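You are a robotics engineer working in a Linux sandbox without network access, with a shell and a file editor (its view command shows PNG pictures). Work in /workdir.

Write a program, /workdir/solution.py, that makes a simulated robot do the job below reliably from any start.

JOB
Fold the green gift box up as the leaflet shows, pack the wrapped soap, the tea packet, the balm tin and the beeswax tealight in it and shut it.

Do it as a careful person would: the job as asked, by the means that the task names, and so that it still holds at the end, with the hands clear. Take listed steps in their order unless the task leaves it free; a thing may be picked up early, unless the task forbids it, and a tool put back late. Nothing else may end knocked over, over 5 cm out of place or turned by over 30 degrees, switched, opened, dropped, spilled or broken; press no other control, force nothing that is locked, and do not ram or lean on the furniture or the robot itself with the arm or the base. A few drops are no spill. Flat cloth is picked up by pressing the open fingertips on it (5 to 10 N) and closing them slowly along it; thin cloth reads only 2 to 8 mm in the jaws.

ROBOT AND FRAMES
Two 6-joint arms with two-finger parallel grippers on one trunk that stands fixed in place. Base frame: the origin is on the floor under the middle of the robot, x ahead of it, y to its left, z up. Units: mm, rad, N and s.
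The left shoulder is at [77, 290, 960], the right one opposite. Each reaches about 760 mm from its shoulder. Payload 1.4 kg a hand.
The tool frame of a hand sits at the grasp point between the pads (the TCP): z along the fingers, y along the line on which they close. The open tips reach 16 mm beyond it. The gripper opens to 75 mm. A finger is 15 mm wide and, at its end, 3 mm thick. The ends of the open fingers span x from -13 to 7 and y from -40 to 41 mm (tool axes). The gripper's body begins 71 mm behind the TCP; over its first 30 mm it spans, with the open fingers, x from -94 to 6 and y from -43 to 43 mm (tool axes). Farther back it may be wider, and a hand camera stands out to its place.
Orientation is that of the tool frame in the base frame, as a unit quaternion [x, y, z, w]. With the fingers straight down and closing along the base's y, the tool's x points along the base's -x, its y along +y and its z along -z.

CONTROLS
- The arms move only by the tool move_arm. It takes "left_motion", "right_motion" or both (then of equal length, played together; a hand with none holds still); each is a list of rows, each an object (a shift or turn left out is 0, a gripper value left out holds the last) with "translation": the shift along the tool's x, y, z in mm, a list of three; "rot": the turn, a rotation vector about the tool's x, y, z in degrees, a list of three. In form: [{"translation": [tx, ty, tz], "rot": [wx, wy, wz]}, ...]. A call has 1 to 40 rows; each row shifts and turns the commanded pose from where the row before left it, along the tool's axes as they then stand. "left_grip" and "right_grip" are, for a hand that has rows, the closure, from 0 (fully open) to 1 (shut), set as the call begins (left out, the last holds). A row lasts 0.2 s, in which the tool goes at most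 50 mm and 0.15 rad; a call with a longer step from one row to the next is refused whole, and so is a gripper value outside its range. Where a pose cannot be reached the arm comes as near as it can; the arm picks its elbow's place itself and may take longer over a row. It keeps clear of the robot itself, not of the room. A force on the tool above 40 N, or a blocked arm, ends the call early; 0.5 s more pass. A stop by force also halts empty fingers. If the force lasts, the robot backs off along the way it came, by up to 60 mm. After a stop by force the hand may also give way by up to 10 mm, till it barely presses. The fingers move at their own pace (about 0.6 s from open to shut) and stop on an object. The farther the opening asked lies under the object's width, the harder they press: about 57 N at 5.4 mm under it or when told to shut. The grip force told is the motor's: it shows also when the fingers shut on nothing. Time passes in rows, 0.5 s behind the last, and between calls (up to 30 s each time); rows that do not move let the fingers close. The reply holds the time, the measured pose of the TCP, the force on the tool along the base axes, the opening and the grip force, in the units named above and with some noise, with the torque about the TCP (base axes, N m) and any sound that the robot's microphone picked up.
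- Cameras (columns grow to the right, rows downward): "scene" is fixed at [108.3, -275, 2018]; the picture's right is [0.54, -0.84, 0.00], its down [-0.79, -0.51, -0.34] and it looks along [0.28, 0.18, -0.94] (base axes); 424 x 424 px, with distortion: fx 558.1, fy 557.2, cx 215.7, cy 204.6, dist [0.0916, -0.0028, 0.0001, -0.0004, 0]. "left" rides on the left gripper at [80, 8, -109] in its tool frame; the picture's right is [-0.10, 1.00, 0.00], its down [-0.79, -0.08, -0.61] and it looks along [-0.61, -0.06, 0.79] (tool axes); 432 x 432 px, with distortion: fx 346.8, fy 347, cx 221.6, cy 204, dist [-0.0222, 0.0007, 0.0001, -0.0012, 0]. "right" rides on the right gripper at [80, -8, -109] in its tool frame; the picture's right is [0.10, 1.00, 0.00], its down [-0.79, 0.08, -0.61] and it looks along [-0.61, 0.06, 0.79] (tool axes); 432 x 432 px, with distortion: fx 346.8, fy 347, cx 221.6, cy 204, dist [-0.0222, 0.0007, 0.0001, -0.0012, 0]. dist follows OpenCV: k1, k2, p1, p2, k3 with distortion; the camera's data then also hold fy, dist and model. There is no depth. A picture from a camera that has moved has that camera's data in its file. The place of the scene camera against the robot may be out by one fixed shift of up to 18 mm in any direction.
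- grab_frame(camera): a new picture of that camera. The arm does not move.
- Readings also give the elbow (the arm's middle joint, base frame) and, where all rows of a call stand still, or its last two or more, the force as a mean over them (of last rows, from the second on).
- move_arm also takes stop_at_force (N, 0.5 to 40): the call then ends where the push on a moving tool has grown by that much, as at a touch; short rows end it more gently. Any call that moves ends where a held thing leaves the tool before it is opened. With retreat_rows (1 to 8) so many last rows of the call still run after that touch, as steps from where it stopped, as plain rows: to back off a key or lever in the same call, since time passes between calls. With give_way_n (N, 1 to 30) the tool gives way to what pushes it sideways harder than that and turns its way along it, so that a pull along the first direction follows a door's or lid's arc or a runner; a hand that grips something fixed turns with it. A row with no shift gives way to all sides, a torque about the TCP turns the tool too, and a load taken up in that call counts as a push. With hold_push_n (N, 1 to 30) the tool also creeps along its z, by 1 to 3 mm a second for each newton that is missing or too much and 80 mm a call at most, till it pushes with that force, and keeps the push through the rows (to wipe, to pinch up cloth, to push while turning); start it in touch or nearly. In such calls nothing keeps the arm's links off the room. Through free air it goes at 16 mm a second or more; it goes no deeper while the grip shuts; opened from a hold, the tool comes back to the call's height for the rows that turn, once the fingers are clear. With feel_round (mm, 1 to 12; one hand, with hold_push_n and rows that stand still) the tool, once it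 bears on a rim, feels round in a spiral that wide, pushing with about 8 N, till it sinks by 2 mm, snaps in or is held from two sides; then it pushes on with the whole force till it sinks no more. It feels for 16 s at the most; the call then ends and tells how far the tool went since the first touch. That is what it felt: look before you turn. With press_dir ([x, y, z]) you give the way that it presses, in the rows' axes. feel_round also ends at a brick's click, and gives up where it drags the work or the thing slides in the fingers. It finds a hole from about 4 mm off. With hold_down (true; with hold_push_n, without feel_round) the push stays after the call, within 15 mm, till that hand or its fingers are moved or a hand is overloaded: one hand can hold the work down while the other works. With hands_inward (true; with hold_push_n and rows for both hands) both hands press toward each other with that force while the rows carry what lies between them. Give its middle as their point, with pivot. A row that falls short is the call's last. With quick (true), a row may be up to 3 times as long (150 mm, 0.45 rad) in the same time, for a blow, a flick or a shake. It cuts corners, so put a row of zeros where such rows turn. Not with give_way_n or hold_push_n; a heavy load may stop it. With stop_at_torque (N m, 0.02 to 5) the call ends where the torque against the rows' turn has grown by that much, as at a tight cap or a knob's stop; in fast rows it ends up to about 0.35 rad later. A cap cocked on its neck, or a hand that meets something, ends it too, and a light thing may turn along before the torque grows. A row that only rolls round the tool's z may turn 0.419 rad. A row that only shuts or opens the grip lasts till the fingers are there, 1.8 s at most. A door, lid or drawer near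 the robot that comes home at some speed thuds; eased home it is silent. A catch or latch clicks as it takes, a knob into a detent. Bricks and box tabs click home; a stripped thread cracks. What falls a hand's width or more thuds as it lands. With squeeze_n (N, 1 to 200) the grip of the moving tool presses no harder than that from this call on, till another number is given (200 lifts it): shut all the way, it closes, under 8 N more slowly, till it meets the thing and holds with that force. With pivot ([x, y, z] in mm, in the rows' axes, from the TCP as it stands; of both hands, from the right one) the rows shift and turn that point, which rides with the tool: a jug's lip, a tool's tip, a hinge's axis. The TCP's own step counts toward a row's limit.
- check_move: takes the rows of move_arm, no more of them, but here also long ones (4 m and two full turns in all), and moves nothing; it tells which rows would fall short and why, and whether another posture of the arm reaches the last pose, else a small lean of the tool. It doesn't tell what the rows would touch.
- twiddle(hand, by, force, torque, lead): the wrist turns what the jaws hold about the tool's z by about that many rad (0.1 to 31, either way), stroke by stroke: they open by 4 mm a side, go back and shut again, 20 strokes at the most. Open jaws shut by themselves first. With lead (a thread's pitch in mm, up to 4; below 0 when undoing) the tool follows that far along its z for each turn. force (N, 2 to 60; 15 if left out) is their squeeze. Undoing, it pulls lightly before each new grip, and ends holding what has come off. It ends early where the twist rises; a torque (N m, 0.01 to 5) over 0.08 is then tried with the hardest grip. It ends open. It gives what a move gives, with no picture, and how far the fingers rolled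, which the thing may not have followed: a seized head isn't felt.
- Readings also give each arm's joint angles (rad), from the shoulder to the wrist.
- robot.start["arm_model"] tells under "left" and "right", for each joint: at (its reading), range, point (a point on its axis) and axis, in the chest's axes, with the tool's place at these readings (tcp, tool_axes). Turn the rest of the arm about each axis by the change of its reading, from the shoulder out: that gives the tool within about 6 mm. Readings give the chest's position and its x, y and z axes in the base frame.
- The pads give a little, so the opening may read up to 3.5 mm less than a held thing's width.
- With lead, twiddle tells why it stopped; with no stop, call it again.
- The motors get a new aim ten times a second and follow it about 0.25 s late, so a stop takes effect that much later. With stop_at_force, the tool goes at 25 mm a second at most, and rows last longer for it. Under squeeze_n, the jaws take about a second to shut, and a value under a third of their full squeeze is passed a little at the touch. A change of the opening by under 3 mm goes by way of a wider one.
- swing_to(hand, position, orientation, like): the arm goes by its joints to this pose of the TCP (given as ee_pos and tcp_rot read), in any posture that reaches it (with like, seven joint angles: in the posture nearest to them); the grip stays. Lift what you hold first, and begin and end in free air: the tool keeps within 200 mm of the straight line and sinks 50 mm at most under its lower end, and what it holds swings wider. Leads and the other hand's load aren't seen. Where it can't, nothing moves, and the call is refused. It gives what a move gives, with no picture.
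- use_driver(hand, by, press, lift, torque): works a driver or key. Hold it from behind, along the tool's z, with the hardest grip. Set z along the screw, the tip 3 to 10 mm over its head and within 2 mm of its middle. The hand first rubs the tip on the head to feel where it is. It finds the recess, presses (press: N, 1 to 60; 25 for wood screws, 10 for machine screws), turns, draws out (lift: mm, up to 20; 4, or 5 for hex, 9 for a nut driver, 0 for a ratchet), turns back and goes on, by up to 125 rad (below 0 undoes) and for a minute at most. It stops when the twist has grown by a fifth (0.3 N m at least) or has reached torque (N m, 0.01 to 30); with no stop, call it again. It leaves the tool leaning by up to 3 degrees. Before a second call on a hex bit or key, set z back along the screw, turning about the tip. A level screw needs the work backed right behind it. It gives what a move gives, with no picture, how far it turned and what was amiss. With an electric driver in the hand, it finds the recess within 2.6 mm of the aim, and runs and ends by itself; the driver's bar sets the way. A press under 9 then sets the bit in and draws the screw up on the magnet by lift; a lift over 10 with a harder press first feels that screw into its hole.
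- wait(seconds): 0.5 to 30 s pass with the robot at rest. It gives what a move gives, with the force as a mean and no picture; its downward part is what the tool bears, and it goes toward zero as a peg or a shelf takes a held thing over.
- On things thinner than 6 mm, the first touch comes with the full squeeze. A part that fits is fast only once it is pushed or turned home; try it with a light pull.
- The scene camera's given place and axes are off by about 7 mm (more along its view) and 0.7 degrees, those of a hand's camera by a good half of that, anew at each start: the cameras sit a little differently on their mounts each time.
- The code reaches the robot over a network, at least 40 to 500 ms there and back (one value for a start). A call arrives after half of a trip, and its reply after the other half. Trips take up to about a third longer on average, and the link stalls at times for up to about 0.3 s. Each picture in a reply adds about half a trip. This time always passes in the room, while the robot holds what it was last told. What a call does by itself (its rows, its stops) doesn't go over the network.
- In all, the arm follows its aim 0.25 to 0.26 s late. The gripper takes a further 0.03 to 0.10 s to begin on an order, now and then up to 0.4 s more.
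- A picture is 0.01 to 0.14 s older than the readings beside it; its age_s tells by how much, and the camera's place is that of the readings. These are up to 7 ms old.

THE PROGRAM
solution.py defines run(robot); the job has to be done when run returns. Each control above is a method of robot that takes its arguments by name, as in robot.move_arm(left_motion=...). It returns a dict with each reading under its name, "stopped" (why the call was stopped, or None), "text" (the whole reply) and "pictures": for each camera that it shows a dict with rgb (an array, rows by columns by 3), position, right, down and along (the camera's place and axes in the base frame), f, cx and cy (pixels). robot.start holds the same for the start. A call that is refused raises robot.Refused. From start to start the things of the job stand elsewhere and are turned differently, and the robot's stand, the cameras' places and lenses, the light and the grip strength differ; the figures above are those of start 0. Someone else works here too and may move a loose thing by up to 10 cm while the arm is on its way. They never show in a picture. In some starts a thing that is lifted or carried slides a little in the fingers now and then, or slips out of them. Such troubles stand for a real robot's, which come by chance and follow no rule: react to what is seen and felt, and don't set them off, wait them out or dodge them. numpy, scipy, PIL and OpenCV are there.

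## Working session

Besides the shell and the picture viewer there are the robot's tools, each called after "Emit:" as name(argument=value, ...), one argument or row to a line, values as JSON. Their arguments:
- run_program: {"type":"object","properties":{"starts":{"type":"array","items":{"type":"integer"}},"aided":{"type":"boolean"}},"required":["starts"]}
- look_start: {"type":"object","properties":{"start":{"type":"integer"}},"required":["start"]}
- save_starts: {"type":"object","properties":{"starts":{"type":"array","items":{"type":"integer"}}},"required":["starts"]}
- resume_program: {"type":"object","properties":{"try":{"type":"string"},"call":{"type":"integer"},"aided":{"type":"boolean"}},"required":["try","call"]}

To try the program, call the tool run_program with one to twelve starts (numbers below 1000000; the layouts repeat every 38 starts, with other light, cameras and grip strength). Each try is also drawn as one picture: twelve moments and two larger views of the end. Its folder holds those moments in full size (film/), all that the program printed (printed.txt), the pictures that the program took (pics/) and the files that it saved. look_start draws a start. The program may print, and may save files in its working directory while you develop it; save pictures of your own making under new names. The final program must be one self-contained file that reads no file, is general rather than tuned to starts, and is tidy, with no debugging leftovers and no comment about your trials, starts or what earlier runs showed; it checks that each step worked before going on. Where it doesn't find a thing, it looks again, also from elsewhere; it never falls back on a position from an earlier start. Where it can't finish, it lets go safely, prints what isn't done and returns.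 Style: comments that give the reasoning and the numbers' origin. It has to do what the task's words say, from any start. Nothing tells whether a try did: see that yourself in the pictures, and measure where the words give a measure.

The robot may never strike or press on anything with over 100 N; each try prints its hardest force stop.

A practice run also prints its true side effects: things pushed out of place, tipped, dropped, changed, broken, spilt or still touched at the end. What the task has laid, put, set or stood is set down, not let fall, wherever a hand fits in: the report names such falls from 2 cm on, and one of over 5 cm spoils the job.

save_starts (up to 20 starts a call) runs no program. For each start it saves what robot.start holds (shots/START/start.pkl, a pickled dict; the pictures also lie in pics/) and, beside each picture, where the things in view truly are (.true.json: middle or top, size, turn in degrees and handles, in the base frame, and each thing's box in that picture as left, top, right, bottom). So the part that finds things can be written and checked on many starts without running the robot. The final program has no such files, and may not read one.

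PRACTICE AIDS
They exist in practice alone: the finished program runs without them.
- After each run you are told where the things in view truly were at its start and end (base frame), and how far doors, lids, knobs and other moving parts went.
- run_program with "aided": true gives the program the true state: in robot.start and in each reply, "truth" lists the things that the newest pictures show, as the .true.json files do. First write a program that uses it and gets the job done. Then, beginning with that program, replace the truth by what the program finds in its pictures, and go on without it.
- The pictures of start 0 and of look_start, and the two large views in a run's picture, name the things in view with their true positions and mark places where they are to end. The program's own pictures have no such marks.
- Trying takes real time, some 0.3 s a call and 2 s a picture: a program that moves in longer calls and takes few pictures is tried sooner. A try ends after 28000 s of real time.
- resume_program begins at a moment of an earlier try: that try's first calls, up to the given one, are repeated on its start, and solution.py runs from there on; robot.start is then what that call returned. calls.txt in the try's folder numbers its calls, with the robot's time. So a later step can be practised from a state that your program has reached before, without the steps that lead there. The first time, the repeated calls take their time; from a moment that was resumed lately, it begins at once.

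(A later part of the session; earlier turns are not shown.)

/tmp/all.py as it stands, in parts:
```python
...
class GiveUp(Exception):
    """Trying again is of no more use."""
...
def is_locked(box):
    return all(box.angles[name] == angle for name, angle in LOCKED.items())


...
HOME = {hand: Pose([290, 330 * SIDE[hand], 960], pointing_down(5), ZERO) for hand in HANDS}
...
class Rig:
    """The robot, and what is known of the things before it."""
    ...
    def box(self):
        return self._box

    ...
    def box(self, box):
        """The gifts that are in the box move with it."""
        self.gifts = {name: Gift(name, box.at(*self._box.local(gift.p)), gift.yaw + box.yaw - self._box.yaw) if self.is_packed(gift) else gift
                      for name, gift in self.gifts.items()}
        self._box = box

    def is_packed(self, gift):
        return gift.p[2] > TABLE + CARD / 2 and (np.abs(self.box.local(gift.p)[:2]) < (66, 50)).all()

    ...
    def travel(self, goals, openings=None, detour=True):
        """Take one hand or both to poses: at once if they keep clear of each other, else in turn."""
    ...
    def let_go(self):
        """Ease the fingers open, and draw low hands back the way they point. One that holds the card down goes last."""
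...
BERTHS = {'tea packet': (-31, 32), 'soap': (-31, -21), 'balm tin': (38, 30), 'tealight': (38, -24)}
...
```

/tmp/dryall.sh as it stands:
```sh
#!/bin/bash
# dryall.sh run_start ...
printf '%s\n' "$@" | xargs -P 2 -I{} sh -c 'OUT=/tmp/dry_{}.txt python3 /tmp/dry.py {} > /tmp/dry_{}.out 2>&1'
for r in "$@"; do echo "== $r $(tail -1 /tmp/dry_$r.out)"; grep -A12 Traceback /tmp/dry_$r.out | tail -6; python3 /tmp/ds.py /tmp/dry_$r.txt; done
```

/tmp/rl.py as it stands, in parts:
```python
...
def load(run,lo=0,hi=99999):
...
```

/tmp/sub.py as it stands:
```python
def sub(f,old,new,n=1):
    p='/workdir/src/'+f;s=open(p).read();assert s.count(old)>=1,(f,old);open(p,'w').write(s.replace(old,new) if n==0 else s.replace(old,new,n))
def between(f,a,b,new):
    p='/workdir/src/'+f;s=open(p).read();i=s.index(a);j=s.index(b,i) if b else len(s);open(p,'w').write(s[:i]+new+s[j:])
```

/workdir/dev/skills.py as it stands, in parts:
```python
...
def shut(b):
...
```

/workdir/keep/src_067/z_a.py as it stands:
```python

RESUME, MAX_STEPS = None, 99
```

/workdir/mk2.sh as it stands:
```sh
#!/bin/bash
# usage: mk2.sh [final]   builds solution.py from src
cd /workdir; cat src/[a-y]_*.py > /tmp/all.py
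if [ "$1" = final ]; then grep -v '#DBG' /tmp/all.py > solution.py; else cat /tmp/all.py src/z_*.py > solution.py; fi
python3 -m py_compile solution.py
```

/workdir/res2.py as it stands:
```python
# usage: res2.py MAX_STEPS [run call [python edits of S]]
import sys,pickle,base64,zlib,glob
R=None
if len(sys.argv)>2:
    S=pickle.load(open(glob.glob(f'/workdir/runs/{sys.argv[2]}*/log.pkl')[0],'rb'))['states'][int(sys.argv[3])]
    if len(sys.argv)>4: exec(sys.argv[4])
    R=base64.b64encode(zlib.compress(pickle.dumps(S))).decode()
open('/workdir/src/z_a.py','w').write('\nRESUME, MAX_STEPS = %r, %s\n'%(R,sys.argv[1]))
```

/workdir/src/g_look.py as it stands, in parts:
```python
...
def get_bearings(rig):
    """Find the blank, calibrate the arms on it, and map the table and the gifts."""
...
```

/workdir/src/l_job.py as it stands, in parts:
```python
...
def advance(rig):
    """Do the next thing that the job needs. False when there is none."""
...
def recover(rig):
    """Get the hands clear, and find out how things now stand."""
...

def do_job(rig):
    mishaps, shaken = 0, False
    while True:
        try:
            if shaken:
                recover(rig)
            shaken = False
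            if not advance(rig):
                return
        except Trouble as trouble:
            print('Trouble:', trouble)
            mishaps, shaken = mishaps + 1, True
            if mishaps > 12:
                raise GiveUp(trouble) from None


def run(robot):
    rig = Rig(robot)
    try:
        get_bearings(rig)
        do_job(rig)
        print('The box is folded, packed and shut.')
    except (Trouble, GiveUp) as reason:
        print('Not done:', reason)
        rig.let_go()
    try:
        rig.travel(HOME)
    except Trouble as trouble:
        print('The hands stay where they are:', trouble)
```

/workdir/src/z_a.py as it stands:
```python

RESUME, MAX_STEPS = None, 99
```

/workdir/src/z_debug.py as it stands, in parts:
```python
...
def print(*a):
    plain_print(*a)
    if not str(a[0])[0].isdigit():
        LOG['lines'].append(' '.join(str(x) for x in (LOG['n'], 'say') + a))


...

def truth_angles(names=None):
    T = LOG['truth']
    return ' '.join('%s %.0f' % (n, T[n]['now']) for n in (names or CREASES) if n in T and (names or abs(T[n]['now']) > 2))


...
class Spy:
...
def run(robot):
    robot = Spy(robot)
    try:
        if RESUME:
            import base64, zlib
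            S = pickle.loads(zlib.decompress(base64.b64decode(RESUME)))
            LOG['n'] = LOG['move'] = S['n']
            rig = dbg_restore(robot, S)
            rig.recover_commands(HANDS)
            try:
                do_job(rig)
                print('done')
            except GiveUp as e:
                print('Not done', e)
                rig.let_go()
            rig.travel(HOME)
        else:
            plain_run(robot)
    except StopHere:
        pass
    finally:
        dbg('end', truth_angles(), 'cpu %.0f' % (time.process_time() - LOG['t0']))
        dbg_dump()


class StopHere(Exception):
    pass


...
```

```bash
cd /workdir; cat src/k_carry.py; cat src/h_plan.py
```

```text
# ---------------------------------------------------------------- carrying the gifts

GRIP = np.array([-2, 0, 9.0])  # the pads' point that holds a gift
GRIP_LEANS = np.array([10, 0, -11, -22, -32, -40, -45, -49])  # at -22 the flared fingers stand straightest
GRIP_AXES = np.array([straddle(EX, 1, lean, 0) for lean in GRIP_LEANS])

# Places on the box's floor, in the order of packing. They leave room for the
# fingers in between, and for the wings and the flap along the walls.
BERTHS = {'tea packet': (-31, 32), 'soap': (-31, -21), 'balm tin': (38, 30), 'tealight': (38, -24)}
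FLOOR_LOW, FLOOR_HIGH = np.array([-72, -48]), np.array([72, 60])

Carry = namedtuple('Carry', 'score hand across pick_axes place_axes goal')


def grip_height(axes):
    """How high up a gift is held, so that the fingertips' lowest corner stays 3.5 mm off the table."""
    return 3.5 - 7 * axes[..., 2, 2] + np.maximum(-8 * axes[..., 2, 0], 2 * axes[..., 2, 0])


def grips(rig, hand, gift, across, spare, walls):
    """For each lean, the best margin with which a hand holds a gift where it lies, and the tool's axes for that.

    The jaws close across the gift or along it, and open by spare (mm) beyond it.
    """
    arm = rig.arms[hand]
    turns = range(0, 360, 20) if gift.round else (90 * across, 90 * across + 180)
    axes = np.array([spin(gift.yaw + yaw) @ GRIP_AXES for yaw in turns])
    p = gift.p + EZ * grip_height(axes)[..., None] - axes @ GRIP
    _, slack, points, _ = arm.solve(p, axes)
    # The hand also has to rise from there; and a nearly straight arm follows small corrections badly.
    slack = np.min([slack] + [arm.solve(p + shift, axes)[1] for shift in (EZ * 70, unit(gift.p - arm.origin) * 14)], 0)
    balls = arm.balls(p, axes, points, min(2 * gift.half[across] + spare, JAWS))
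    gaps = np.min([walls.query(balls[..., :3] + EZ * lift, distance_upper_bound=55)[0] for lift in (0, 40, 80, 120)], 0)
    body = np.nonzero(~ENDS)[0]
    gaps[..., body] = np.minimum(gaps[..., body], balls[..., body, 2] - TABLE - 3)
    # The balls overstate the thin fingertips by about 4 mm.
    others = [other for other in rig.gifts.values() if other.name != gift.name]
    idle = rig.arms[OTHER[hand]]
    idle = idle.balls_at(idle.target(ASIDE[idle.hand])[:6], 0)
    apart = Step.gaps(balls.reshape(-1, *idle.shape), idle).reshape(slack.shape) - 40
    margins = np.min([(slack - 0.08) * 120, apart, (gaps - balls[..., 3]).min(-1), rig.clearance(balls, others) + 4], 0)
    best = (worth(margins) + np.minimum(slack, 0.6)).argmax(0)
    return margins[best, range(len(best))], axes[best, range(len(best))]


def plan_carries(rig, gift, goals):
    """The best way to carry a gift to each of some goals. It stays level, so the hand keeps its lean."""
    cloud = rig.box.cloud()
    walls = cKDTree(np.vstack([cloud[cloud[:, 2] > TABLE + 8], ZERO]))
    carries = [Carry(NO_PLAN.score, None, 0, None, None, goal) for goal in goals]
    for hand, across in product(HANDS, range(2 - gift.round)):
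        picks, pick_axes = grips(rig, hand, gift, across, 24, walls)
        costs = 0.08 * np.abs(GRIP_LEANS + 11) + 4 * rig.tried[gift.name, hand, across]
        for k, goal in enumerate(goals):
            if (worth(picks) - costs).max() > carries[k].score:
                places, place_axes = grips(rig, hand, goal, across, 8, walls)
                scores = worth(np.minimum(picks, places)) + 0.1 * worth(np.maximum(picks, places)) - costs
                lean = scores.argmax()
                if scores[lean] > carries[k].score:
                    carries[k] = Carry(scores[lean], hand, across, pick_axes[lean], place_axes[lean], goal)
    return carries


def gap_to_gifts(rig, gift):
    outline = gift.corners()[:24]
    return min([other.side_distance(outline).min() for other in rig.gifts.values() if other.name != gift.name], default=99)


def berth(box, name, shift=(0, 0)):
    return Gift(name, box.at(*np.add(BERTHS[name], shift), CARD), box.yaw)


def plan_packing(rig, gift):
    """The best carry to the gift's berth, or a little beside it if the others have not landed on theirs."""
    carries = []
    shifts = list(product((0, -5, 5), repeat=2))
    goals = [berth(rig.box, gift.name, shift) for shift in shifts]
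    for shift, carry in zip(shifts, plan_carries(rig, gift, goals)):
        outline = rig.box.local(carry.goal.corners())[:, :2]
        margin = min(gap_to_gifts(rig, carry.goal) - 4, (outline - FLOOR_LOW).min(), (FLOOR_HIGH - outline).min())
        carries.append(carry._replace(score=carry.score + min(margin, 3) - 0.1 * np.hypot(*shift)))
    return max(carries, key=lambda carry: carry.score)


def park(rig, name, keep_off, to_pack=False):
    """Set a gift down on free table, well off some points. False if there is no such place.

    With to_pack, the place is to be easy to pack from. The job then hangs on this move, so the safety margins may be used up.
    """
    floor = NO_PLAN.score if to_pack else WORST
    nearest = cKDTree(np.vstack([keep_off, ground_of([rig.box])])[:, :2])

    def value(spot):
        gaps = nearest.query(spot.p[:2])[0], rig.room.distance(spot.p[None])[0], gap_to_gifts(rig, spot)
        radius = np.linalg.norm(spot.half - spot.corner) + spot.corner
        if min(np.subtract(gaps, (radius + 30, radius + 15, 18))) < 0:
            return -np.inf
        x, y, _ = rig.box.local(spot.p)
        in_lane = abs(x) < 80 and 0 < y < 480 and rig.box.angles['back'] < 33  # a hand must get under the lid from there
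        return np.minimum(gaps, (110 if to_pack else 170, 120, 45)) @ (0.1, 0.1, 0.3) - 0.015 * np.linalg.norm(spot.p - gift.p) - 6 * in_lane

    for _ in range(3):
        gift, options = rig.gifts[name], []
        spots = table_grid((rig.room.near + 45, rig.room.right + 45), (640, 520), 35).reshape(-1, 3)
        values = {spot: value(spot) for spot in (Gift(name, p) for p in spots)}
        for spot in sorted(values, key=values.get, reverse=True)[:150]:
            if values[spot] == -np.inf or len(options) > (30 if gift.round else 120):
                break
            goals = [Gift(name, spot.p, yaw) for yaw in range(0, 1 if gift.round else 180, 30)]
            options += [(min(carry.score, 8) + values[spot], carry) for carry in plan_carries(rig, gift, goals) if carry.score > floor]
        options.sort(key=lambda option: -option[0])
        if to_pack:
            options = [(value + 2 * min(plan_packing(rig, carry.goal).score, 0), carry) for value, carry in options[:40]]
        if not options:
            return False
        if carry_gift(rig, max(options, key=lambda option: option[0])[1]):
            return True
    raise Trouble('the %s could not be moved aside' % name)


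def carry_gift(rig, carry):
    """Take a gift to its goal and see it there. False if it was not where it had been."""
    goal, name = carry.goal, carry.goal.name
    hand, gift, width = Hand(rig, carry.hand), rig.gifts[name], 2 * goal.half[carry.across]
    dbg('carry', name, '%.0f' % carry.score, carry.hand, carry.across, gift.p[:2], '->', goal.p[:2], round(goal.yaw))  #DBG

    def taking(lift):
        return Pose(gift.p + EZ * (grip_height(axes) + lift), axes, GRIP)

    axes = carry.pick_axes
    rig.travel({**ASIDE, carry.hand: taking(48)}, {carry.hand: min(width + 24, JAWS)})
    just_seen = rig.tried.pop(('still there', name), False)
    seen = confirm_gift(rig, carry.hand, gift) or just_seen and gift
    if not seen:
        # A wall of the box may hide it from this hand; then the look from above has to do.
        seek_gift(rig, name, gift.p)
        rig.tried['still there', name] = np.linalg.norm(rig.gifts[name].p - gift.p) < 8
        return False
    gift, axes = seen, spin((seen.yaw - gift.yaw) * (not gift.round)) @ axes
    hand.glide(taking(25))
    for tolerance in (1.5, 1.5, 2, 3, 5, 7):  # an outstretched arm overshoots, so less is asked of it each time
        hand.settle(taking(22), tolerance, 1)
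    if np.linalg.norm(hand.where(GRIP) - taking(22).place) > 8:
        rig.tried[name, carry.hand, carry.across] += 1
        raise Trouble('the hand does not come to rest over the ' + name)
    hand.glide(taking(0), 6)
    hand.settle(taking(0), 2, 2)
    if abs(hand.pinch(taking(0), 20) - width + 1) > 5:
        dbg_gift(rig, name, 'missed %.1f' % hand.arm.opening, hand.where(GRIP))  #DBG
        rig.tried[name, carry.hand, carry.across] += 1
        rig.let_go()
        seek_gift(rig, name, gift.p)
        return False
    dbg_gift(rig, name, 'gripped %.1f' % hand.arm.opening, hand.where(GRIP))  #DBG
    # The jaws have centred the gift between them; the other two ways it stays as it lay.
    pose = hand.arm.pose()
    foot = (gift.p - pose.p) @ pose.axes * [1, 0, 1]
    hand.arm.load = (rig.gifts.pop(name).corners() - gift.p) @ pose.axes + foot
    place_axes = carry.place_axes @ axes.T @ pose.axes

    def setting(lift):
        return Pose(goal.p + EZ * lift, place_axes, foot)

    try:
        hand.play([taking(lift) for lift in (4, 12, 24, 38)])
        rig.travel({carry.hand: setting(72 if goal.p[2] > TABLE else 35)})
        if goal.p[2] > TABLE:
            hand.settle(setting(68), 2.5)
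            just_checked = rig.tried.pop(('taken back', name), False)
            if not just_checked and not spot_box(rig, carry.hand, [Gift(name, hand.where(foot), goal.yaw)]):
                print('The box does not show under the %s, which goes back to where it lay.' % name)
                rig.tried['taken back', name] = True
                goal, place_axes = gift, pose.axes
                rig.travel({carry.hand: setting(35)})
        hand.glide(setting(26), 10)
        hand.settle(setting(24))
        hand.glide(setting(0), 5)
        hand.settle(setting(-1.5), 2, 2)
    except Trouble as trouble:
        print('Carrying the %s: %s' % (name, trouble))
        rig.tried['dropped', name] += 1
        last = hand.where(foot)
        put_down(rig, hand, foot, width)
        seek_gift(rig, name, last * [1, 1, 0] + EZ * TABLE)
        return False
    dbg_gift(rig, name, 'down %.1f' % hand.arm.opening, hand.where(foot))  #DBG
    hand.play([setting(-1)] * 4, min(width + 8, JAWS), squeeze_n=200)
    hand.arm.load = np.zeros((0, 3))
    hand.untrim()
    hand.play([setting(lift) for lift in (3, 9, 18, 30, 42)])
    rig.gifts[name] = goal
    seen = confirm_gift(rig, carry.hand, goal)
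    hand.play([setting(lift) for lift in (58, 75)])
    if not seen:
        seek_gift(rig, name, goal.p)
    dbg_gift(rig, name, 'left', rig.gifts[name].p)  #DBG
    if goal is gift:
        check_box(rig)
    return goal is not gift


def put_down(rig, hand, foot, width):
    """After a mishap: lower what the hand may still hold till it rests, and let go."""
    with suppress(Trouble):
        hand.pinch(hand.arm.pose(), 20)
    if hand.arm.opening > width - 12:
        start = hand.arm.pose()
        try:
            hand.glide(start.moved(EZ * (TABLE - hand.where(foot)[2])), 6)
        except Trouble:
            pass  # it has come to rest on something
    hand.arm.load = np.zeros((0, 3))
    rig.let_go()

# ---------------------------------------------------------------- choosing how to do a step

AMPLE = 15.0  # mm of clearance beyond which more is no better
# A plan's score is the worth of its tightest clearance, less its costs. Above GOOD
# only the safety margins are touched; under WORST the hands would meet something.
GOOD, WORST = -9.0, -22.0
Plan = namedtuple('Plan', 'score hand way other_way balls')
NO_PLAN = Plan(-40.0, None, None, None, None)


def worth(margin):
    """What a clearance counts for; eating into the safety margins counts three times."""
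    return np.minimum(margin, AMPLE) + 2 * np.minimum(margin, 0)


class Part:
    """One hand's part in a step: the ways to do it, each with a cost and key poses in the box's frame.

    The hand is to keep clear of the cloud, and to be able to press down with `need` (N),
    and to give the `last_push` (a force) at its last key pose.
    """

    def __init__(self, ways, costs, keys, opening, cloud, need=None, shortlist=40, last_push=None):
        self.ways, self.costs, self.opening, self.shortlist = ways, np.array(costs), opening, shortlist
        self.last_push = last_push
        self.p, self.axes = (np.array([[getattr(pose, field) for pose in row] for row in keys]) for field in ('p', 'axes'))
        self.need = None if need is None else np.broadcast_to(need, len(ways))
        balls = np.vstack([hand_balls('left', opening)[~ENDS], hand_balls('right', opening)[8]])
        centres = balls[:, :3] @ np.swapaxes(self.axes, -1, -2) + self.p[..., None, :]
        gaps = np.minimum(centres[..., 2] - 3, cKDTree(cloud).query(centres, distance_upper_bound=52)[0] - 2)
        self.margins = (gaps - balls[:, 3]).min((1, 2))

    def reach(self, rig, hand, boxes, ways):
        """Poses, joints, margins and costs of some ways with the box at these places, as far as the arm alone tells."""
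        p = np.concatenate([box.p + self.p[ways] @ box.axes.T for box in boxes], 1)
        axes = np.concatenate([box.axes @ self.axes[ways] for box in boxes], 1)
        _, slack, points, joint_axes = rig.arms[hand].solve(p, axes)
        margins, costs = np.minimum(self.margins[ways], (slack.min(1) - 0.08) * 120), self.costs[ways]
        tips = p + axes @ TIP
        if self.need is not None:
            margins = np.minimum(margins, rig.room.inside(tips).min(1) - 5)
            costs = costs + 40 * np.maximum(0, 1 - strongest_press(tips, points, joint_axes, EZ).min(1) / self.need[ways])
        if self.last_push is not None:
            share = strongest_press(tips[:, -1], points[:, -1], joint_axes[:, -1], boxes[-1].axes @ self.last_push)
            costs = costs + 30 * np.maximum(0, 1 - share)
        return p, axes, points, margins, costs

    def rate(self, rig, hand, boxes, gifts):
        """The most promising ways, with their margins, costs and balls."""
        ways = np.nonzero(self.margins > -8)[0]
        p, axes, points, margins, costs = self.reach(rig, hand, boxes, ways)
        best = np.argsort(costs - worth(margins))
        best = best[margins[best] > -8][:self.shortlist]
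        balls = rig.arms[hand].balls(p[best], axes[best], points[best], self.opening)
        margins = np.minimum(margins[best], rig.clearance(balls, gifts).min(1))
        if self.need is not None:  # a pressing hand's command lies lower, and nearer the stand
            sunk = balls[..., :MOTOR + 1, :] - [10, 0, 40, 0]
            margins = np.minimum(margins, (from_stand(sunk[..., :3]) - sunk[..., 3] - 12).min((1, 2)))
        return [self.ways[k] for k in ways[best]], margins, costs[best], balls


def low_corner(axes):
    """x of that corner of a fingertip which meets a level surface first."""
    return -5 * np.clip(axes[2, 0] / 0.1, -1, 1)


# How a holding hand may lean, toward which heading, and rolled by how much.
STANCES = list(product((10, 18, 25, 32, 40, 48), range(0, 360, 30), (0, 45, -45, 90, -90)))
STANCE_AXES = [pointing_down(*stance) for stance in STANCES]


def holding(spots, cloud, shortlist=300):
    """The part of a hand that presses the card down, on one of some spots given as (need, x, y, z)."""
    ways = [(spot[1:], k) for spot in spots for k in range(len(STANCES))]
    needs = np.repeat([spot[0] for spot in spots], len(STANCES))
    costs = 0.05 * np.array([STANCES[k][0] for _, k in ways]) + 40 * np.maximum(0, 1 - Hold.FORCE / needs)
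    keys = [[Pose((x, y, z + lift), STANCE_AXES[k]) for lift in (0, 50)] for (x, y, z), k in ways]
    return Part(ways, costs, keys, 0, cloud, np.minimum(needs, Hold.FORCE), shortlist)


class Hold(Hand):
    """A hand that presses the card on the table with its shut fingertips."""

    FORCE = 20.0

    def __init__(self, rig, name, way, force=FORCE):
        super().__init__(rig, name, rig.box)
        self.spot, self.axes, self.force = np.array(way[0], float), STANCE_AXES[way[1]], force
        self.corner = np.array([low_corner(self.axes), 0, 16])

    def pose(self, height, share=0, sideways=ZERO):
        return Pose(self.spot + EZ * height, self.axes, self.corner, sideways - EZ * self.force * share)

    def brace(self, force):
        """Lean against the other hand's push: the soft arm would give way to it, and leave all to the table's friction."""
        self.play([self.pose(0, 1, force)] * 2)

    def landing(self):
        return [self.pose(height) for height in (38, 26, 16, 10, 6, 3, 0, -2)]

    def press(self):
        poses = self.landing()
        while True:
            try:
                return self.play(poses + [self.pose(0, share) for share in blend(0, 1, 5)])
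            except Stopped:  # the arm counts as blocked a little sooner in some postures
                poses, self.force = [], 0.8 * self.force
                if self.force < 10:
                    raise

    def release(self):
        self.play([self.pose(0, share) for share in (0.6, 0.3, 0)] + [self.pose(height) for height in (10, 30, 50)])


class Step:
    """Something done to the box by a working hand, mostly with the other one's help.

    A step is laid out in the box's own frame, so it can be tried for size wherever the box may stand.
    """

    help = None  # the other hand's part
    # Key poses of the helper and of the worker that must clear each other, and how far the former is sunk.
    meetings = ((0, slice(None), 0), (0, slice(None), 40), (1, 0, 0))
    footing = ()  # places that must have the table under them

    def __init__(self, box, name):
        self.box, self.name, self.label = Box(ZERO, 0, box.angles), name, (type(self).__name__, name)

    def mismatch(self, way, other_ways):
        """Cost of combining a way with each of the helper's."""
        return 0

    def traits(self, hand, way):
        return [(self.label, hand, *trait) for trait in enumerate(way)]

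    def stands(self, rig, box, margin=0):
        return all(rig.room.inside(box.at(*point)) > margin for point in self.footing)

    def plan(self, rig, boxes, gifts, floor=NO_PLAN.score):
        """The best pair of ways above a floor, with the box at these places. Ways like those tried before count less."""
        best = NO_PLAN._replace(score=floor)
        for hand in HANDS * self.stands(rig, boxes[0]):
            ways, margins, costs, balls = self.work.rate(rig, hand, boxes, gifts)
            costs = costs + [5 * np.mean([rig.tried[trait] for trait in self.traits(hand, way)]) for way in ways]
            helper = None
            for k in np.argsort(costs - worth(margins)):
                if worth(margins[k]) - costs[k] <= best.score:
                    break
                if not self.help:
                    best = Plan(worth(margins[k]) - costs[k], hand, ways[k], None, balls[k])
                    break
                helper = helper or self.help.rate(rig, OTHER[hand], boxes, gifts)
                other_ways, other_margins, other_costs, other_balls = helper
                if not other_ways:
                    break
                cost = costs[k] + other_costs + self.mismatch(ways[k], other_ways)
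                margin = np.minimum(other_margins, margins[k])
                order = np.argsort(cost - worth(margin))
                for some in np.split(order, range(20, len(order), 20)):
                    if worth(margin[some[0]]) - cost[some[0]] <= best.score:
                        break
                    # The robot judges arms by their commands, and a pressing hand's lies some 40 mm lower.
                    gaps = [self.gaps(other_balls[some, theirs] - [0, 0, sunk, 0], balls[k, own]) - 12
                            for theirs, own, sunk in self.meetings]
                    scores = worth(np.minimum(margin[some], np.min(gaps, 0))) - cost[some]
                    if scores.max() > best.score:
                        j = some[scores.argmax()]
                        best = Plan(scores.max(), hand, ways[k], other_ways[j], np.vstack([balls[k], other_balls[j]]))
        return best if best.hand else NO_PLAN

    @staticmethod
    def gaps(sets, balls):
        """Gap between some balls and each of several sets. Neighbours overlap, so the outermost will do."""
        sets, balls = sets[..., OUTERMOST, :], balls[..., OUTERMOST, :].reshape(-1, 4)
        nearest = (cdist(sets[..., :3].reshape(-1, 3), balls[:, :3]) - balls[:, 3]).min(1)
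        return (nearest.reshape(len(sets), -1) - sets[..., 3]).min(1)

    def take_up(self, rig, plan, hover, opening):
        """Bring the hands over their places, look once more, and have the helper hold the card down."""
        other = OTHER[plan.hand]
        waiting = Hold(rig, other, plan.other_way).pose(50).within(rig.box) if self.help else ASIDE[other]
        rig.travel({plan.hand: hover.within(rig.box), other: waiting}, {plan.hand: opening, other: 0})
        confirm_box(rig, plan.hand)
        hold = self.help and Hold(rig, other, plan.other_way)
        if hold:
            hold.press()
        return Hand(rig, plan.hand, rig.box), hold
```

```bash
cd /workdir; python3 - <<'E'
import pickle,glob
for r in ('068_start212','067_start158','067_start161','066_start79','068_start207'):
    L=pickle.load(open(f'runs/{r}/log.pkl','rb'))
    print(r, sorted(L['states']))
    for l in L['lines']:
        if ' plan Overfold top' in l or (r=='068_start207' and 'plan' in l and 'wing' in l): print('   ',l[:130])
E
```

```text
068_start212 [56, 74, 96, 197, 219, 243, 264, 305, 328, 358, 383, 415, 442, 467, 496]
    330 plan Overfold top 9 ('left', (0, 1, -15, -3), ((0, 140, 3.0), 7))
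    360 plan Overfold top 7 ('left', (0, 1, -30, -3), ((0, 140, 3.0), 38))
    385 plan Overfold top 2 ('left', (0, 1, -30, 4), ((0, 140, 3.0), 30))
    417 plan Overfold top 0 ('left', (0, 1, -30, 10), ((0, 140, 3.0), 35))
    444 plan Overfold top 1 ('left', (0, 1, -30, -10), ((0, 140, 3.0), 43))
    469 plan Overfold top 0 ('left', (0, 1, -30, -3), ((0, 140, 3.0), 41))
067_start158 [41, 99, 117, 140, 160, 182, 202, 224, 306, 331, 364, 395, 425, 454, 494, 514, 535, 567, 588, 612, 633, 667, 680, 705, 730]
    333 plan Overfold top 9 ('right', (0, -1, 15, -3), ((0, 95, 3.0), 2))
    366 plan Overfold top 6 ('right', (0, -1, 30, -3), ((0, 95, 3.0), 45))
    397 plan Overfold top 2 ('right', (0, -1, 30, 4), ((0, 140, 3.0), 28))
067_start161 [41, 78, 100, 120, 141, 160, 182, 236, 260, 286, 313, 341, 369, 391, 421, 439, 460, 491, 507, 527, 545, 577, 590, 618, 643, 668, 691, 726, 733]
    262 plan Overfold top 10 ('right', (0, -1, 15, -3), ((0, 140, 3.0), 49))
    288 plan Overfold top 7 ('right', (0, -1, 30, -3), ((0, 95, 3.0), 49))
    315 plan Overfold top 2 ('right', (0, -1, 30, 4), ((0, 140, 3.0), 40))
    343 plan Overfold top 1 ('right', (0, -1, 15, 4), ((0, 140, 3.0), 42))
066_start79 [41, 110, 143, 259, 331, 347, 376, 398, 429, 462, 493, 527, 556, 582, 612, 632, 655, 673, 691, 711, 758, 778, 798, 817, 832, 868, 878, 903, 917, 945, 970, 993, 1020, 1027]
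    464 plan Overfold top 10 ('right', (0, -1, 15, -3), ((0, 140, 3.0), 16))
    495 plan Overfold top 7 ('right', (0, -1, 30, -3), ((0, 95, 3.0), 2))
    529 plan Overfold top 2 ('right', (0, -1, 30, 4), ((0, 95, 3.0), 16))
068_start207 [40, 72, 94, 114, 137, 158, 181, 203, 226, 252, 276, 309, 329, 366, 387, 408, 432, 457, 482]
    228 plan Overfold top 10 ('right', (0, -1, 30, -3), ((0, 95, 3.0), 54))
    311 plan Lever wing+ 2 ('left', (0, 1, 0), None)
    331 plan Overfold wing+ -40 (None, None, None)
    345 plan Overfold wing+ 8 ('left', (0, 1, -30, -20), ((-32, 195, 3.0), 64))
    368 plan Overfold wing+ 8 ('left', (-15, 1, -30, -20), ((-32, 195, 3.0), 64))
    389 plan Overfold wing+ 7 ('left', (15, 1, -30, -20), ((-32, 165, 3.0), 64))
    410 plan Overfold wing+ 2 ('left', (-15, 1, -30, -20), ((-32, 195, 3.0), 64))
    434 plan Overfold wing+ 2 ('left', (15, 1, -30, -20), ((-32, 165, 3.0), 64))
    459 plan Overfold wing+ 2 ('left', (0, 1, -30, -20), ((-32, 195, 3.0), 64))
```

```bash
cd /workdir; cp -r src keep/src_068b; python3 - <<'E'
import sys; sys.path.insert(0,'/tmp')
from sub import *
between('l_job.py','def do_job(rig):',None,'''def do_job(rig):
    mishaps, shaken = 0, False
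    while True:
        try:
            if shaken:
                recover(rig)
            shaken = False
            if not advance(rig):
                return
        except GiveUp:
            raise
        except Exception as trouble:  # a computation that fails on a bad fit is cured the same way: by a new look
            print('Trouble:', trouble)
            dbg_trace(trouble)  #DBG
            mishaps, shaken = mishaps + 1, True
            if mishaps > 12:
                raise GiveUp(trouble) from None


def still_to_do(rig):
    """The parts of the job that are not done, in words."""
    folded = rig.box and is_locked(rig.box) and rig.box.angles['back'] >= 33
    unpacked = [name for name in BERTHS if not (folded and name in rig.gifts and rig.is_packed(rig.gifts[name]))]
    return ', '.join(['folding the box'] * (not folded) + ['packing the ' + name for name in unpacked] + ['shutting the lid'])


def run(robot):
    rig = Rig(robot)
    try:
        get_bearings(rig)
        do_job(rig)
        print('The box is folded, packed and shut.')
    except Exception as reason:
        dbg_trace(reason)  #DBG
        print('Not done: %s (%s).' % (still_to_do(rig), reason))
        rig.let_go()
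    try:
        rig.travel(HOME)
    except Trouble as trouble:
        print('The hands stay where they are:', trouble)
''')
sub('z_debug.py','class StopHere(Exception):','class StopHere(BaseException):')
sub('z_debug.py','def truth_angles(','''def dbg_trace(e):
    if not isinstance(e, (Trouble, GiveUp)):
        import traceback
        print('Traceback', ''.join(traceback.format_exception(e))[-900:])


def truth_angles(''')
E
grep -n "def is_shut" -A8 src/*.py; grep -n "def is_locked" -A6 src/*.py
python3 res2.py 99; ./mk2.sh; /tmp/dryall.sh 068_start212:328 068_start207:329
```

```text
src/c_box.py:167:def is_shut(box):
src/c_box.py-168-    """Only a flap that is tucked in keeps the lid from springing up again."""
src/c_box.py-169-    return box.angles['back'] > 80 and lid_slope(box) < 14
src/c_box.py-170-
src/c_box.py-171-
src/c_box.py-172-def hidden_creases(box):
src/c_box.py-173-    return ['flap'] if is_shut(box) else []
src/c_box.py-174-
src/c_box.py:159:def is_locked(box):
src/c_box.py-160-    return all(box.angles[name] == angle for name, angle in LOCKED.items())
src/c_box.py-161-
src/c_box.py-162-
src/c_box.py-163-def lid_slope(box):
src/c_box.py-164-    return 180 - box.angles['back'] - box.angles['lid']
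src/c_box.py-165-
== 068_start212:328 rows 1787 pics 53
Ov top 9L, Ov front 9L, RollIn front 5L, Lv wing+ -9R, Ov wing+ -34R, ->(463 100 165 10), shift, Ov wing+ 10L, Lv wing- 3R, Ov wing- 2R, Lv flap 3R, Ov flap 13R, StandBack back -8R, ->(463 100 165 0 12), carry:tea11l, carry:soap1l, carry:balm7l, carry:tealight-1l, Shut lid 12R, PressLid lid 14L, 
say done
, end  cpu 31
== 068_start207:329 rows 1527 pics 47
Ov wing+ -40R, ->(497 -150 30 8), shift, Ov wing+ 8L, Lv wing- 3L, Ov wing- 8R, Lv flap 4R, Ov flap 12L, StandBack back -17L, ->(437 -250 0 -7), shift, StandBack back -7L, ->(377 -100 0 12), shift, carry:tea6l, carry:soap14l, carry:balm8l, carry:tealight5l, Shut lid 12L, PressLid lid 14L, 
say done
, end  cpu 26
```

```bash
cd /workdir; cat > res3.py <<'E'
# usage: res3.py run:call:steps ...   (several resume states, picked by the robot's time)
import sys,pickle,base64,zlib,glob
R={}
for a in sys.argv[1:]:
    run,call,steps=a.split(':')
    L=pickle.load(open(glob.glob(f'/workdir/runs/{run}*/log.pkl')[0],'rb'))
    t=dict(L['moves'])[int(call)]['t']
    R[t]=(base64.b64encode(zlib.compress(pickle.dumps(L['states'][int(call)]))).decode(),int(steps))
    print(a,t)
open('/workdir/src/z_a.py','w').write('\nRESUME, MAX_STEPS, MANY = None, 99, %r\n'%R)
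E
python3 - <<'E'
import sys; sys.path.insert(0,'/tmp')
from sub import *
sub('z_debug.py','''    robot = Spy(robot)
    try:''','''    global RESUME, MAX_STEPS
    if globals().get('MANY'):
        RESUME, MAX_STEPS = MANY[min(MANY, key=lambda t: abs(t - robot.start['t']))]
    robot = Spy(robot)
    try:''')
E
python3 res3.py 068_start212:328:2 067_start158:331:2 067_start161:260:2 066_start79:462:2 068_start207:329:2; ./mk2.sh
```

```text
068_start212:328:2 661.2
067_start158:331:2 703.2
067_start161:260:2 608.7
066_start79:462:2 1108.2
068_start207:329:2 809.6
```

Emit:
resume_program(
  try="068_start212",
  call=328,
  aided=true,
)

```text
start 212: the program ran to its end; ended at 781 s after 70 calls; force stops 0; side effects: none; picture: runs/069_start212/film.png
truly, at the start (base frame, mm): green gift box middle [457.0, -177.0, 731.0], turned 179.0 degrees; wrapped soap middle [563.0, 52.0, 739.0], turned 122.0 degrees; green gift box inside top [457.0, -179.0, 733.0], turned 179.0 degrees; tea packet middle [625.0, 171.0, 739.0], turned 108.0 degrees; balm tin middle [424.0, 65.0, 739.0], turned -155.0 degrees; beeswax tealight middle [515.0, 133.0, 738.0], turned -33.0 degrees; mould tube middle [402.0, 445.0, 772.0], turned -90.0 degrees; mould tube middle [402.0, 370.0, 772.0], turned -90.0 degrees; mould tube middle [487.0, 445.0, 772.0], turned -90.0 degrees; pouring pan middle [372.0, 650.0, 737.0], turned -90.0 degrees; mould tube middle [487.0, 370.0, 772.0], turned -90.0 degrees; green gift box right side middle [346.0, -175.0, 731.0], turned to -0.0 degrees (shut 90.0, open 0.0); green gift box right front ear middle [348.0, -80.0, 731.0], turned to -0.0 degrees (shut 90.0, open 0.0); wick bar middle [452.0, 650.0, 736.0], turned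 -90.0 degrees; green gift box right back ear middle [345.0, -269.0, 731.0], turned to 0.0 degrees (shut 90.0, open 0.0); green gift box front wall middle [459.0, -83.0, 731.0], turned to -0.0 degrees (shut 90.0, open 0.0)
truly, at the end (base frame, mm): green gift box middle [411.0, -105.0, 732.0], turned -164.0 degrees; wrapped soap middle [631.0, 250.0, 739.0], turned 180.0 degrees; green gift box inside top [411.0, -106.0, 733.0], turned -164.0 degrees; tea packet middle [625.0, 171.0, 739.0], turned 108.0 degrees; balm tin middle [525.0, 284.0, 739.0], turned 65.0 degrees; beeswax tealight middle [629.0, 75.0, 738.0], turned 7.0 degrees; green gift box right side middle [326.0, -128.0, 756.0], turned to 86.8 degrees (shut 90.0, open 0.0); green gift box right front ear middle [336.0, -56.0, 758.0], turned to 88.1 degrees (shut 90.0, open 0.0); green gift box right back ear middle [370.0, -184.0, 757.0], turned to 89.5 degrees (shut 90.0, open 0.0); green gift box left front ear middle [451.0, -24.0, 759.0], turned to 87.8 degrees (shut 90.0, open 0.0); green gift box inner wall middle [371.0, 39.0, 732.0], turned to 0.1 degrees (shut 90.0, open 0.0); green gift box wall top middle [378.0, 13.0, 732.0], turned to -0.1 degrees (shut 90.0, open 0.0); green gift box front wall middle [386.0, -14.0, 732.0], turned to -0.2 degrees (shut 90.0, open 0.0); green gift box left back ear middle [488.0, -152.0, 759.0], turned to 89.2 degrees (shut 90.0, open 0.0); green gift box back wall middle [436.0, -195.0, 731.0], turned to 0.1 degrees (shut 90.0, open 0.0); green gift box left side middle [497.0, -81.0, 756.0], turned to 83.8 degrees (shut 90.0, open 0.0)
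truly, parts that move: green gift box right side turns from 90 (shut) to 0 (open) degrees: -0 at the start, -0 to 159.6 on the way, 86.8 at the end; green gift box right front ear turns from 90 (shut) to 0 (open) degrees: -0 at the start, -73.2 to 162 on the way, 88.1 at the end; green gift box right back ear turns from 90 (shut) to 0 (open) degrees: 0 at the start, -73.2 to 161.2 on the way, 89.5 at the end; green gift box front wall turns from 90 (shut) to 0 (open) degrees: -0 at the start, -0.5 to 10.9 on the way, -0.2 at the end; green gift box right lid wing turns from 90 (shut) to 0 (open) degrees: 0 at the start, 0 to 0.4 on the way, 0.4 at the end; green gift box lid turns from 90 (shut) to 0 (open) degrees: -0 at the start, -0.1 to 3.7 on the way, 0.2 at the end; green gift box lid flap turns from 90 (shut) to 0 (open) degrees: 0 at the start, 0 to 0.8 on the way, 0.7 at the end; green gift box back wall turns from 90 (shut) to 0 (open) degrees: -0 at the start, -6.2 to 1.3 on the way, 0.1 at the end
Trouble: stopped in row 2 (left hand): the arm was blocked (hand on something outside)
398 end side+ 87 side- 84 front ear+ 88 front ear- 88 back ear+ 90 back ear- 89 cpu 3
```

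Emit:
resume_program(
  try="068_start207",
  call=329,
  aided=true,
)

```text
start 207: the program ran to its end; ended at 948 s after 56 calls; force stops 0; side effects: none; picture: runs/070_start207/film.png
truly, at the start (base frame, mm): green gift box middle [438.0, -136.0, 731.0], turned 10.0 degrees; wrapped soap middle [459.0, 225.0, 739.0], turned 127.0 degrees; green gift box inside top [438.0, -134.0, 733.0], turned 10.0 degrees; tea packet middle [575.0, 287.0, 739.0], turned 163.0 degrees; balm tin middle [363.0, 276.0, 739.0], turned -120.0 degrees; beeswax tealight middle [458.0, 306.0, 738.0], turned -120.0 degrees; green gift box left lid wing middle [306.0, 28.0, 731.0], turned to 0.0 degrees (shut 90.0, open 0.0); green gift box left back ear middle [312.0, -64.0, 731.0], turned to 0.0 degrees (shut 90.0, open 0.0); green gift box lid middle [405.0, 43.0, 731.0], turned to -0.0 degrees (shut 90.0, open 0.0); green gift box left side middle [329.0, -156.0, 731.0], turned to 0.0 degrees (shut 90.0, open 0.0); green gift box back wall middle [421.0, -44.0, 731.0], turned to -0.0 degrees (shut 90.0, open 0.0); green gift box lid flap middle [390.0, 126.0, 731.0], turned to 0.0 degrees (shut 90.0, open 0.0); green gift box left front ear middle [346.0, -249.0, 731.0], turned to -0.0 degrees (shut 90.0, open 0.0); green gift box right lid wing middle [504.0, 64.0, 731.0], turned to 0.0 degrees (shut 90.0, open 0.0); mould tube middle [402.0, 470.0, 772.0], turned -90.0 degrees; green gift box right back ear middle [531.0, -25.0, 731.0], turned to 0.0 degrees (shut 90.0, open 0.0)
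truly, at the end (base frame, mm): green gift box middle [496.0, -156.0, 732.0], turned 28.0 degrees; wrapped soap middle [459.0, 225.0, 739.0], turned 127.0 degrees; green gift box inside top [495.0, -155.0, 733.0], turned 28.0 degrees; tea packet middle [575.0, 287.0, 739.0], turned 163.0 degrees; green gift box left side middle [419.0, -196.0, 756.0], turned to 90.6 degrees (shut 90.0, open 0.0); green gift box left back ear middle [413.0, -126.0, 756.0], turned to 91.1 degrees (shut 90.0, open 0.0); green gift box wall top middle [526.0, -215.0, 781.0], turned to 84.9 degrees (shut 90.0, open 0.0); green gift box inner wall middle [524.0, -211.0, 757.0], turned to 94.2 degrees (shut 90.0, open 0.0); green gift box front wall middle [528.0, -218.0, 756.0], turned to 89.4 degrees (shut 90.0, open 0.0); green gift box left lid wing middle [323.0, -38.0, 741.0], turned to 29.6 degrees (shut 90.0, open 0.0); green gift box back wall middle [452.0, -73.0, 732.0], turned to -0.1 degrees (shut 90.0, open 0.0); green gift box right back ear middle [518.0, -70.0, 757.0], turned to 89.7 degrees (shut 90.0, open 0.0); green gift box lid middle [411.0, 5.0, 732.0], turned to 0.0 degrees (shut 90.0, open 0.0); green gift box right side middle [573.0, -116.0, 756.0], turned to 88.9 degrees (shut 90.0, open 0.0); green gift box lid flap middle [372.0, 79.0, 732.0], turned to 0.5 degrees (shut 90.0, open 0.0); green gift box right lid wing middle [480.0, 45.0, 750.0], turned to 98.6 degrees (shut 90.0, open 0.0)
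truly, parts that move: green gift box left lid wing turns from 90 (shut) to 0 (open) degrees: 0 at the start, 0 to 56 on the way, 29.6 at the end; green gift box left back ear turns from 90 (shut) to 0 (open) degrees: 0 at the start, -53.9 to 163 on the way, 91.1 at the end; green gift box lid turns from 90 (shut) to 0 (open) degrees: -0 at the start, -0.3 to 2.9 on the way, 0 at the end; green gift box left side turns from 90 (shut) to 0 (open) degrees: 0 at the start, 0 to 153.3 on the way, 90.6 at the end; green gift box back wall turns from 90 (shut) to 0 (open) degrees: -0 at the start, -3.9 to 2.5 on the way, -0.1 at the end; green gift box lid flap turns from 90 (shut) to 0 (open) degrees: 0 at the start, 0 to 0.5 on the way, 0.5 at the end; green gift box left front ear turns from 90 (shut) to 0 (open) degrees: -0 at the start, -48.6 to 161.5 on the way, 89.6 at the end; green gift box right lid wing turns from 90 (shut) to 0 (open) degrees: 0 at the start, 0 to 168.8 on the way, 98.6 at the end
385 end front 89 top 85 inner 94 side+ 89 side- 91 front ear+ 90 front ear- 90 back ear+ 90 back ear- 91 wing+ 99 wing- 30 cpu 14
```

```bash
cd /workdir; ls -t runs | head -3; for d in $(ls -t runs | head -2); do echo == $d; cat runs/$d/lines.txt | cut -c1-190; done
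```

```text
070_start207
069_start212
068_start211
== 070_start207
331   state 331 cpu 0
331 plan Overfold wing+ -40 (None, None, None)
331 best place [ 497. -150.] 30 8 value 41 of 196 122
331 shift ((13.5), 'right', (0, 1, -15), None) to [ 497. -150.  730.] 29.999999999999993
333   confirm 0.87 [-0.5 -1.   0. ] 0.3 92
345 box 0.77 [ 498. -152.] 30  | off [4. 4.] 1 top=85
345 plan Overfold wing+ 8 ('left', (-15, 1, -30, -20), ((-32, 195, 3.0), 64))
347   confirm 0.65 [-0.6  0.1  0. ] 0.1 165
352   push 65 [ 2.8  3.4 -7.3] | wing+ 54
355   push 100 [-0.9  1.7 -2.1] | wing+ 101
358   push 130 [-0.8  0.9 -2.7] | wing+ 141
362   push 158 [ 0.4  0.5 -1.3] | wing+ 169
367 box 0.84 [ 497. -152.] 30 wing+ 98 | off [3. 5.] 1 top=85 back ear-=91
367   state 365 cpu 14
367 plan Lever wing- 3 ('left', (-15, -1, 15), None)
369   confirm 0.63 [ 1.1 -0.4  0. ] -0.0 125
373   rock -3 op 63.6 pin [-3.2 -0.5 -1.8] | wing- 2
374   rock -3 op 63.6 pin [-3.2 -0.5 -1.8] | wing- 2
375   rock 22 op 58.7 pin [-1.9 -1.4 -2.5] | wing- 41
376   rock 22 op 69.5 pin [-2.3 -0.  -1.9] | wing- 16
377   rock -3 op 70.3 pin [-3.7 -1.5 -0.8] | wing- 16
378   rock -3 op 61.1 pin [-1.9 -0.  -2.2] | wing- 16
379   rock -3 op 61.1 pin [-1.9  0.2 -2.3] | wing- 16
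380   rock 28 op 39.9 pin [-12.    0.4  -1.3] | wing- 56
381   rock 28 op 68.2 pin [-16.5   0.7  -1.3] | wing- 30
385 box 0.83 [ 500. -151.] 28 wing- 28 | off [4. 5.] 0 top=85
385   state 383 cpu 14
385 end front 89 top 85 inner 94 side+ 89 side- 91 front ear+ 90 front ear- 90 back ear+ 90 back ear- 91 wing+ 99 wing- 30 cpu 14
== 069_start212
330   state 330 cpu 0
330 plan Overfold top 9 ('left', (0, 1, -15, -3), ((0, 140, 3.0), 7))
332   confirm 0.85 [ 0.3 -0.4  0. ] -0.5 69
338   touch [53.1  2.3]
339   edge -3.2 lifted [55.  15.3] True | front 3 top 2 inner 2 top 2
340   edge -3.2 lifted [44.1 42.1] True | front 11 top 13 inner 12 top 13
341   edge -3.2 lifted [45.2 42.3] True | front 11 top 13 inner 12 top 13
342   edge -3.2 lifted [45.2 42.3] True | front 11 top 13 inner 12 top 13
343   edge -3.2 lifted [45.1 42.3] True | front 11 top 13 inner 12 top 13
344   edge -3.2 lifted [45.2 42.3] True | front 11 top 13 inner 12 top 13
351   push 65 [-7.2 29.7 10.6] | top -0
356   push 100 [-1.5 -1.3 -2.3] | top -0
361   push 130 [4.9 6.  0.5] | top -0
366   push 155 [ 0.4 -0.  -3.3] | top -0
371 box 0.89 [ 405. -102.] 196 front -1 top -2 | off [-5.  2.] -0 
371   state 369 cpu 1
371 plan Overfold top 3 ('left', (0, 1, -30, -3), ((0, 95, 3.0), 31))
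373   confirm 0.75 [ 0.5 -0.3  0. ] -0.4 70
379   touch [53.2  2.4]
380   edge -3.1 lifted [55.7 13.7] True | front 2 top 1 inner 1 top 1
381   edge -3.1 lifted [-7.3 54.5] False | front -0 top -0 inner -0 top -0
385   touch [70.4  1.9]
386   edge 3.0 lifted [ 4.1 32.7] False | front -0 top -0 inner -0 top -0
388   touch [54.5  2.1]
389   edge -1.8 lifted [53.7  9.8] True | front 2 top 1 inner 1 top 1
390   edge -1.8 lifted [46.  34.5] True | front 9 top 10 inner 9 top 10
391 stopped stopped in row 2 (left hand): the arm was blocked (hand on something outside); the commanded pose is now the measured on
391 say Trouble: stopped in row 2 (left hand): the arm was blocked (hand on something outside)
398 box 0.87 [ 406. -103.] 196 front -1 top 5 inner -4 | off [-5.  2.] -0 top=-0 inner=0
398   state 396 cpu 3
398 end side+ 87 side- 84 front ear+ 88 front ear- 88 back ear+ 90 back ear- 89 cpu 3
```

```bash
cd /workdir; ls runs/069_start212 runs/069_start212/film; grep -n "33[5-9]\|34[0-9]" runs/069_start212/calls.txt | cut -c1-200 | head -30; cat /tmp/mv2.py
```

```text
runs/069_start212:
calls.txt
film
film.png
lines.txt
log.pkl
pics
printed.txt
solution.py

runs/069_start212/film:
00_0s.png
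01_29s.png
02_63s.png
03_109s.png
04_148s.png
05_186s.png
06_250s.png
07_314s.png
08_391s.png
09_490s.png
10_648s.png
11_781s.png
173:173 336.0 s move_arm
174:174 336.8 s move_arm
175:175 338.8 s move_arm
176:176 346.1 s move_arm
177:177 346.1 s grab_frame
178:178 346.2 s grab_frame
335:335 674.7 s move_arm
336:336 675.7 s move_arm
337:337 676.6 s move_arm
338:338 679.2 s move_arm
339:339 681.4 s move_arm
340:340 684.1 s move_arm
341:341 685.1 s move_arm
342:342 686.1 s move_arm
343:343 687.0 s move_arm
344:344 688.0 s move_arm
345:345 690.4 s move_arm
346:346 691.4 s move_arm
347:347 692.3 s move_arm
348:348 693.3 s move_arm
349:349 694.2 s move_arm
# usage: mv2.py RUN START hand from to : true-ish tip in box frame etc.
exec(open('/tmp/lib.py').read())
np.set_printoptions(precision=0)
L=pickle.load(open(f'/workdir/runs/{sys.argv[1]}_start{sys.argv[2]}/log.pkl','rb'));M=dict(L['moves']);h=sys.argv[3];a0,b0=int(sys.argv[4]),int(sys.argv[5])
S=L['states'][max(k for k in L['states'] if k<=a0)];box=box_from(S['box'])
for n in range(a0,b0+1):
    if n not in M: continue
    r=M[n];a=Arm(h,r);a.errors=S['errors'][h];P=a.pose();B=a.balls_now();low=B[47:,2]-B[47:,3]-TABLE
    print(n,'t%.0f'%r['t'],'tip',a.where(TIP),'local',box.local(a.where(TIP)),'z',100*P.axes[:,2]@box.axes,'x',100*P.axes[:,0]@box.axes,'F',a.force@box.axes,'op %.1f'%a.opening,'low %.0f'%low.min(),'STOP' if r['stopped'] else '')
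```

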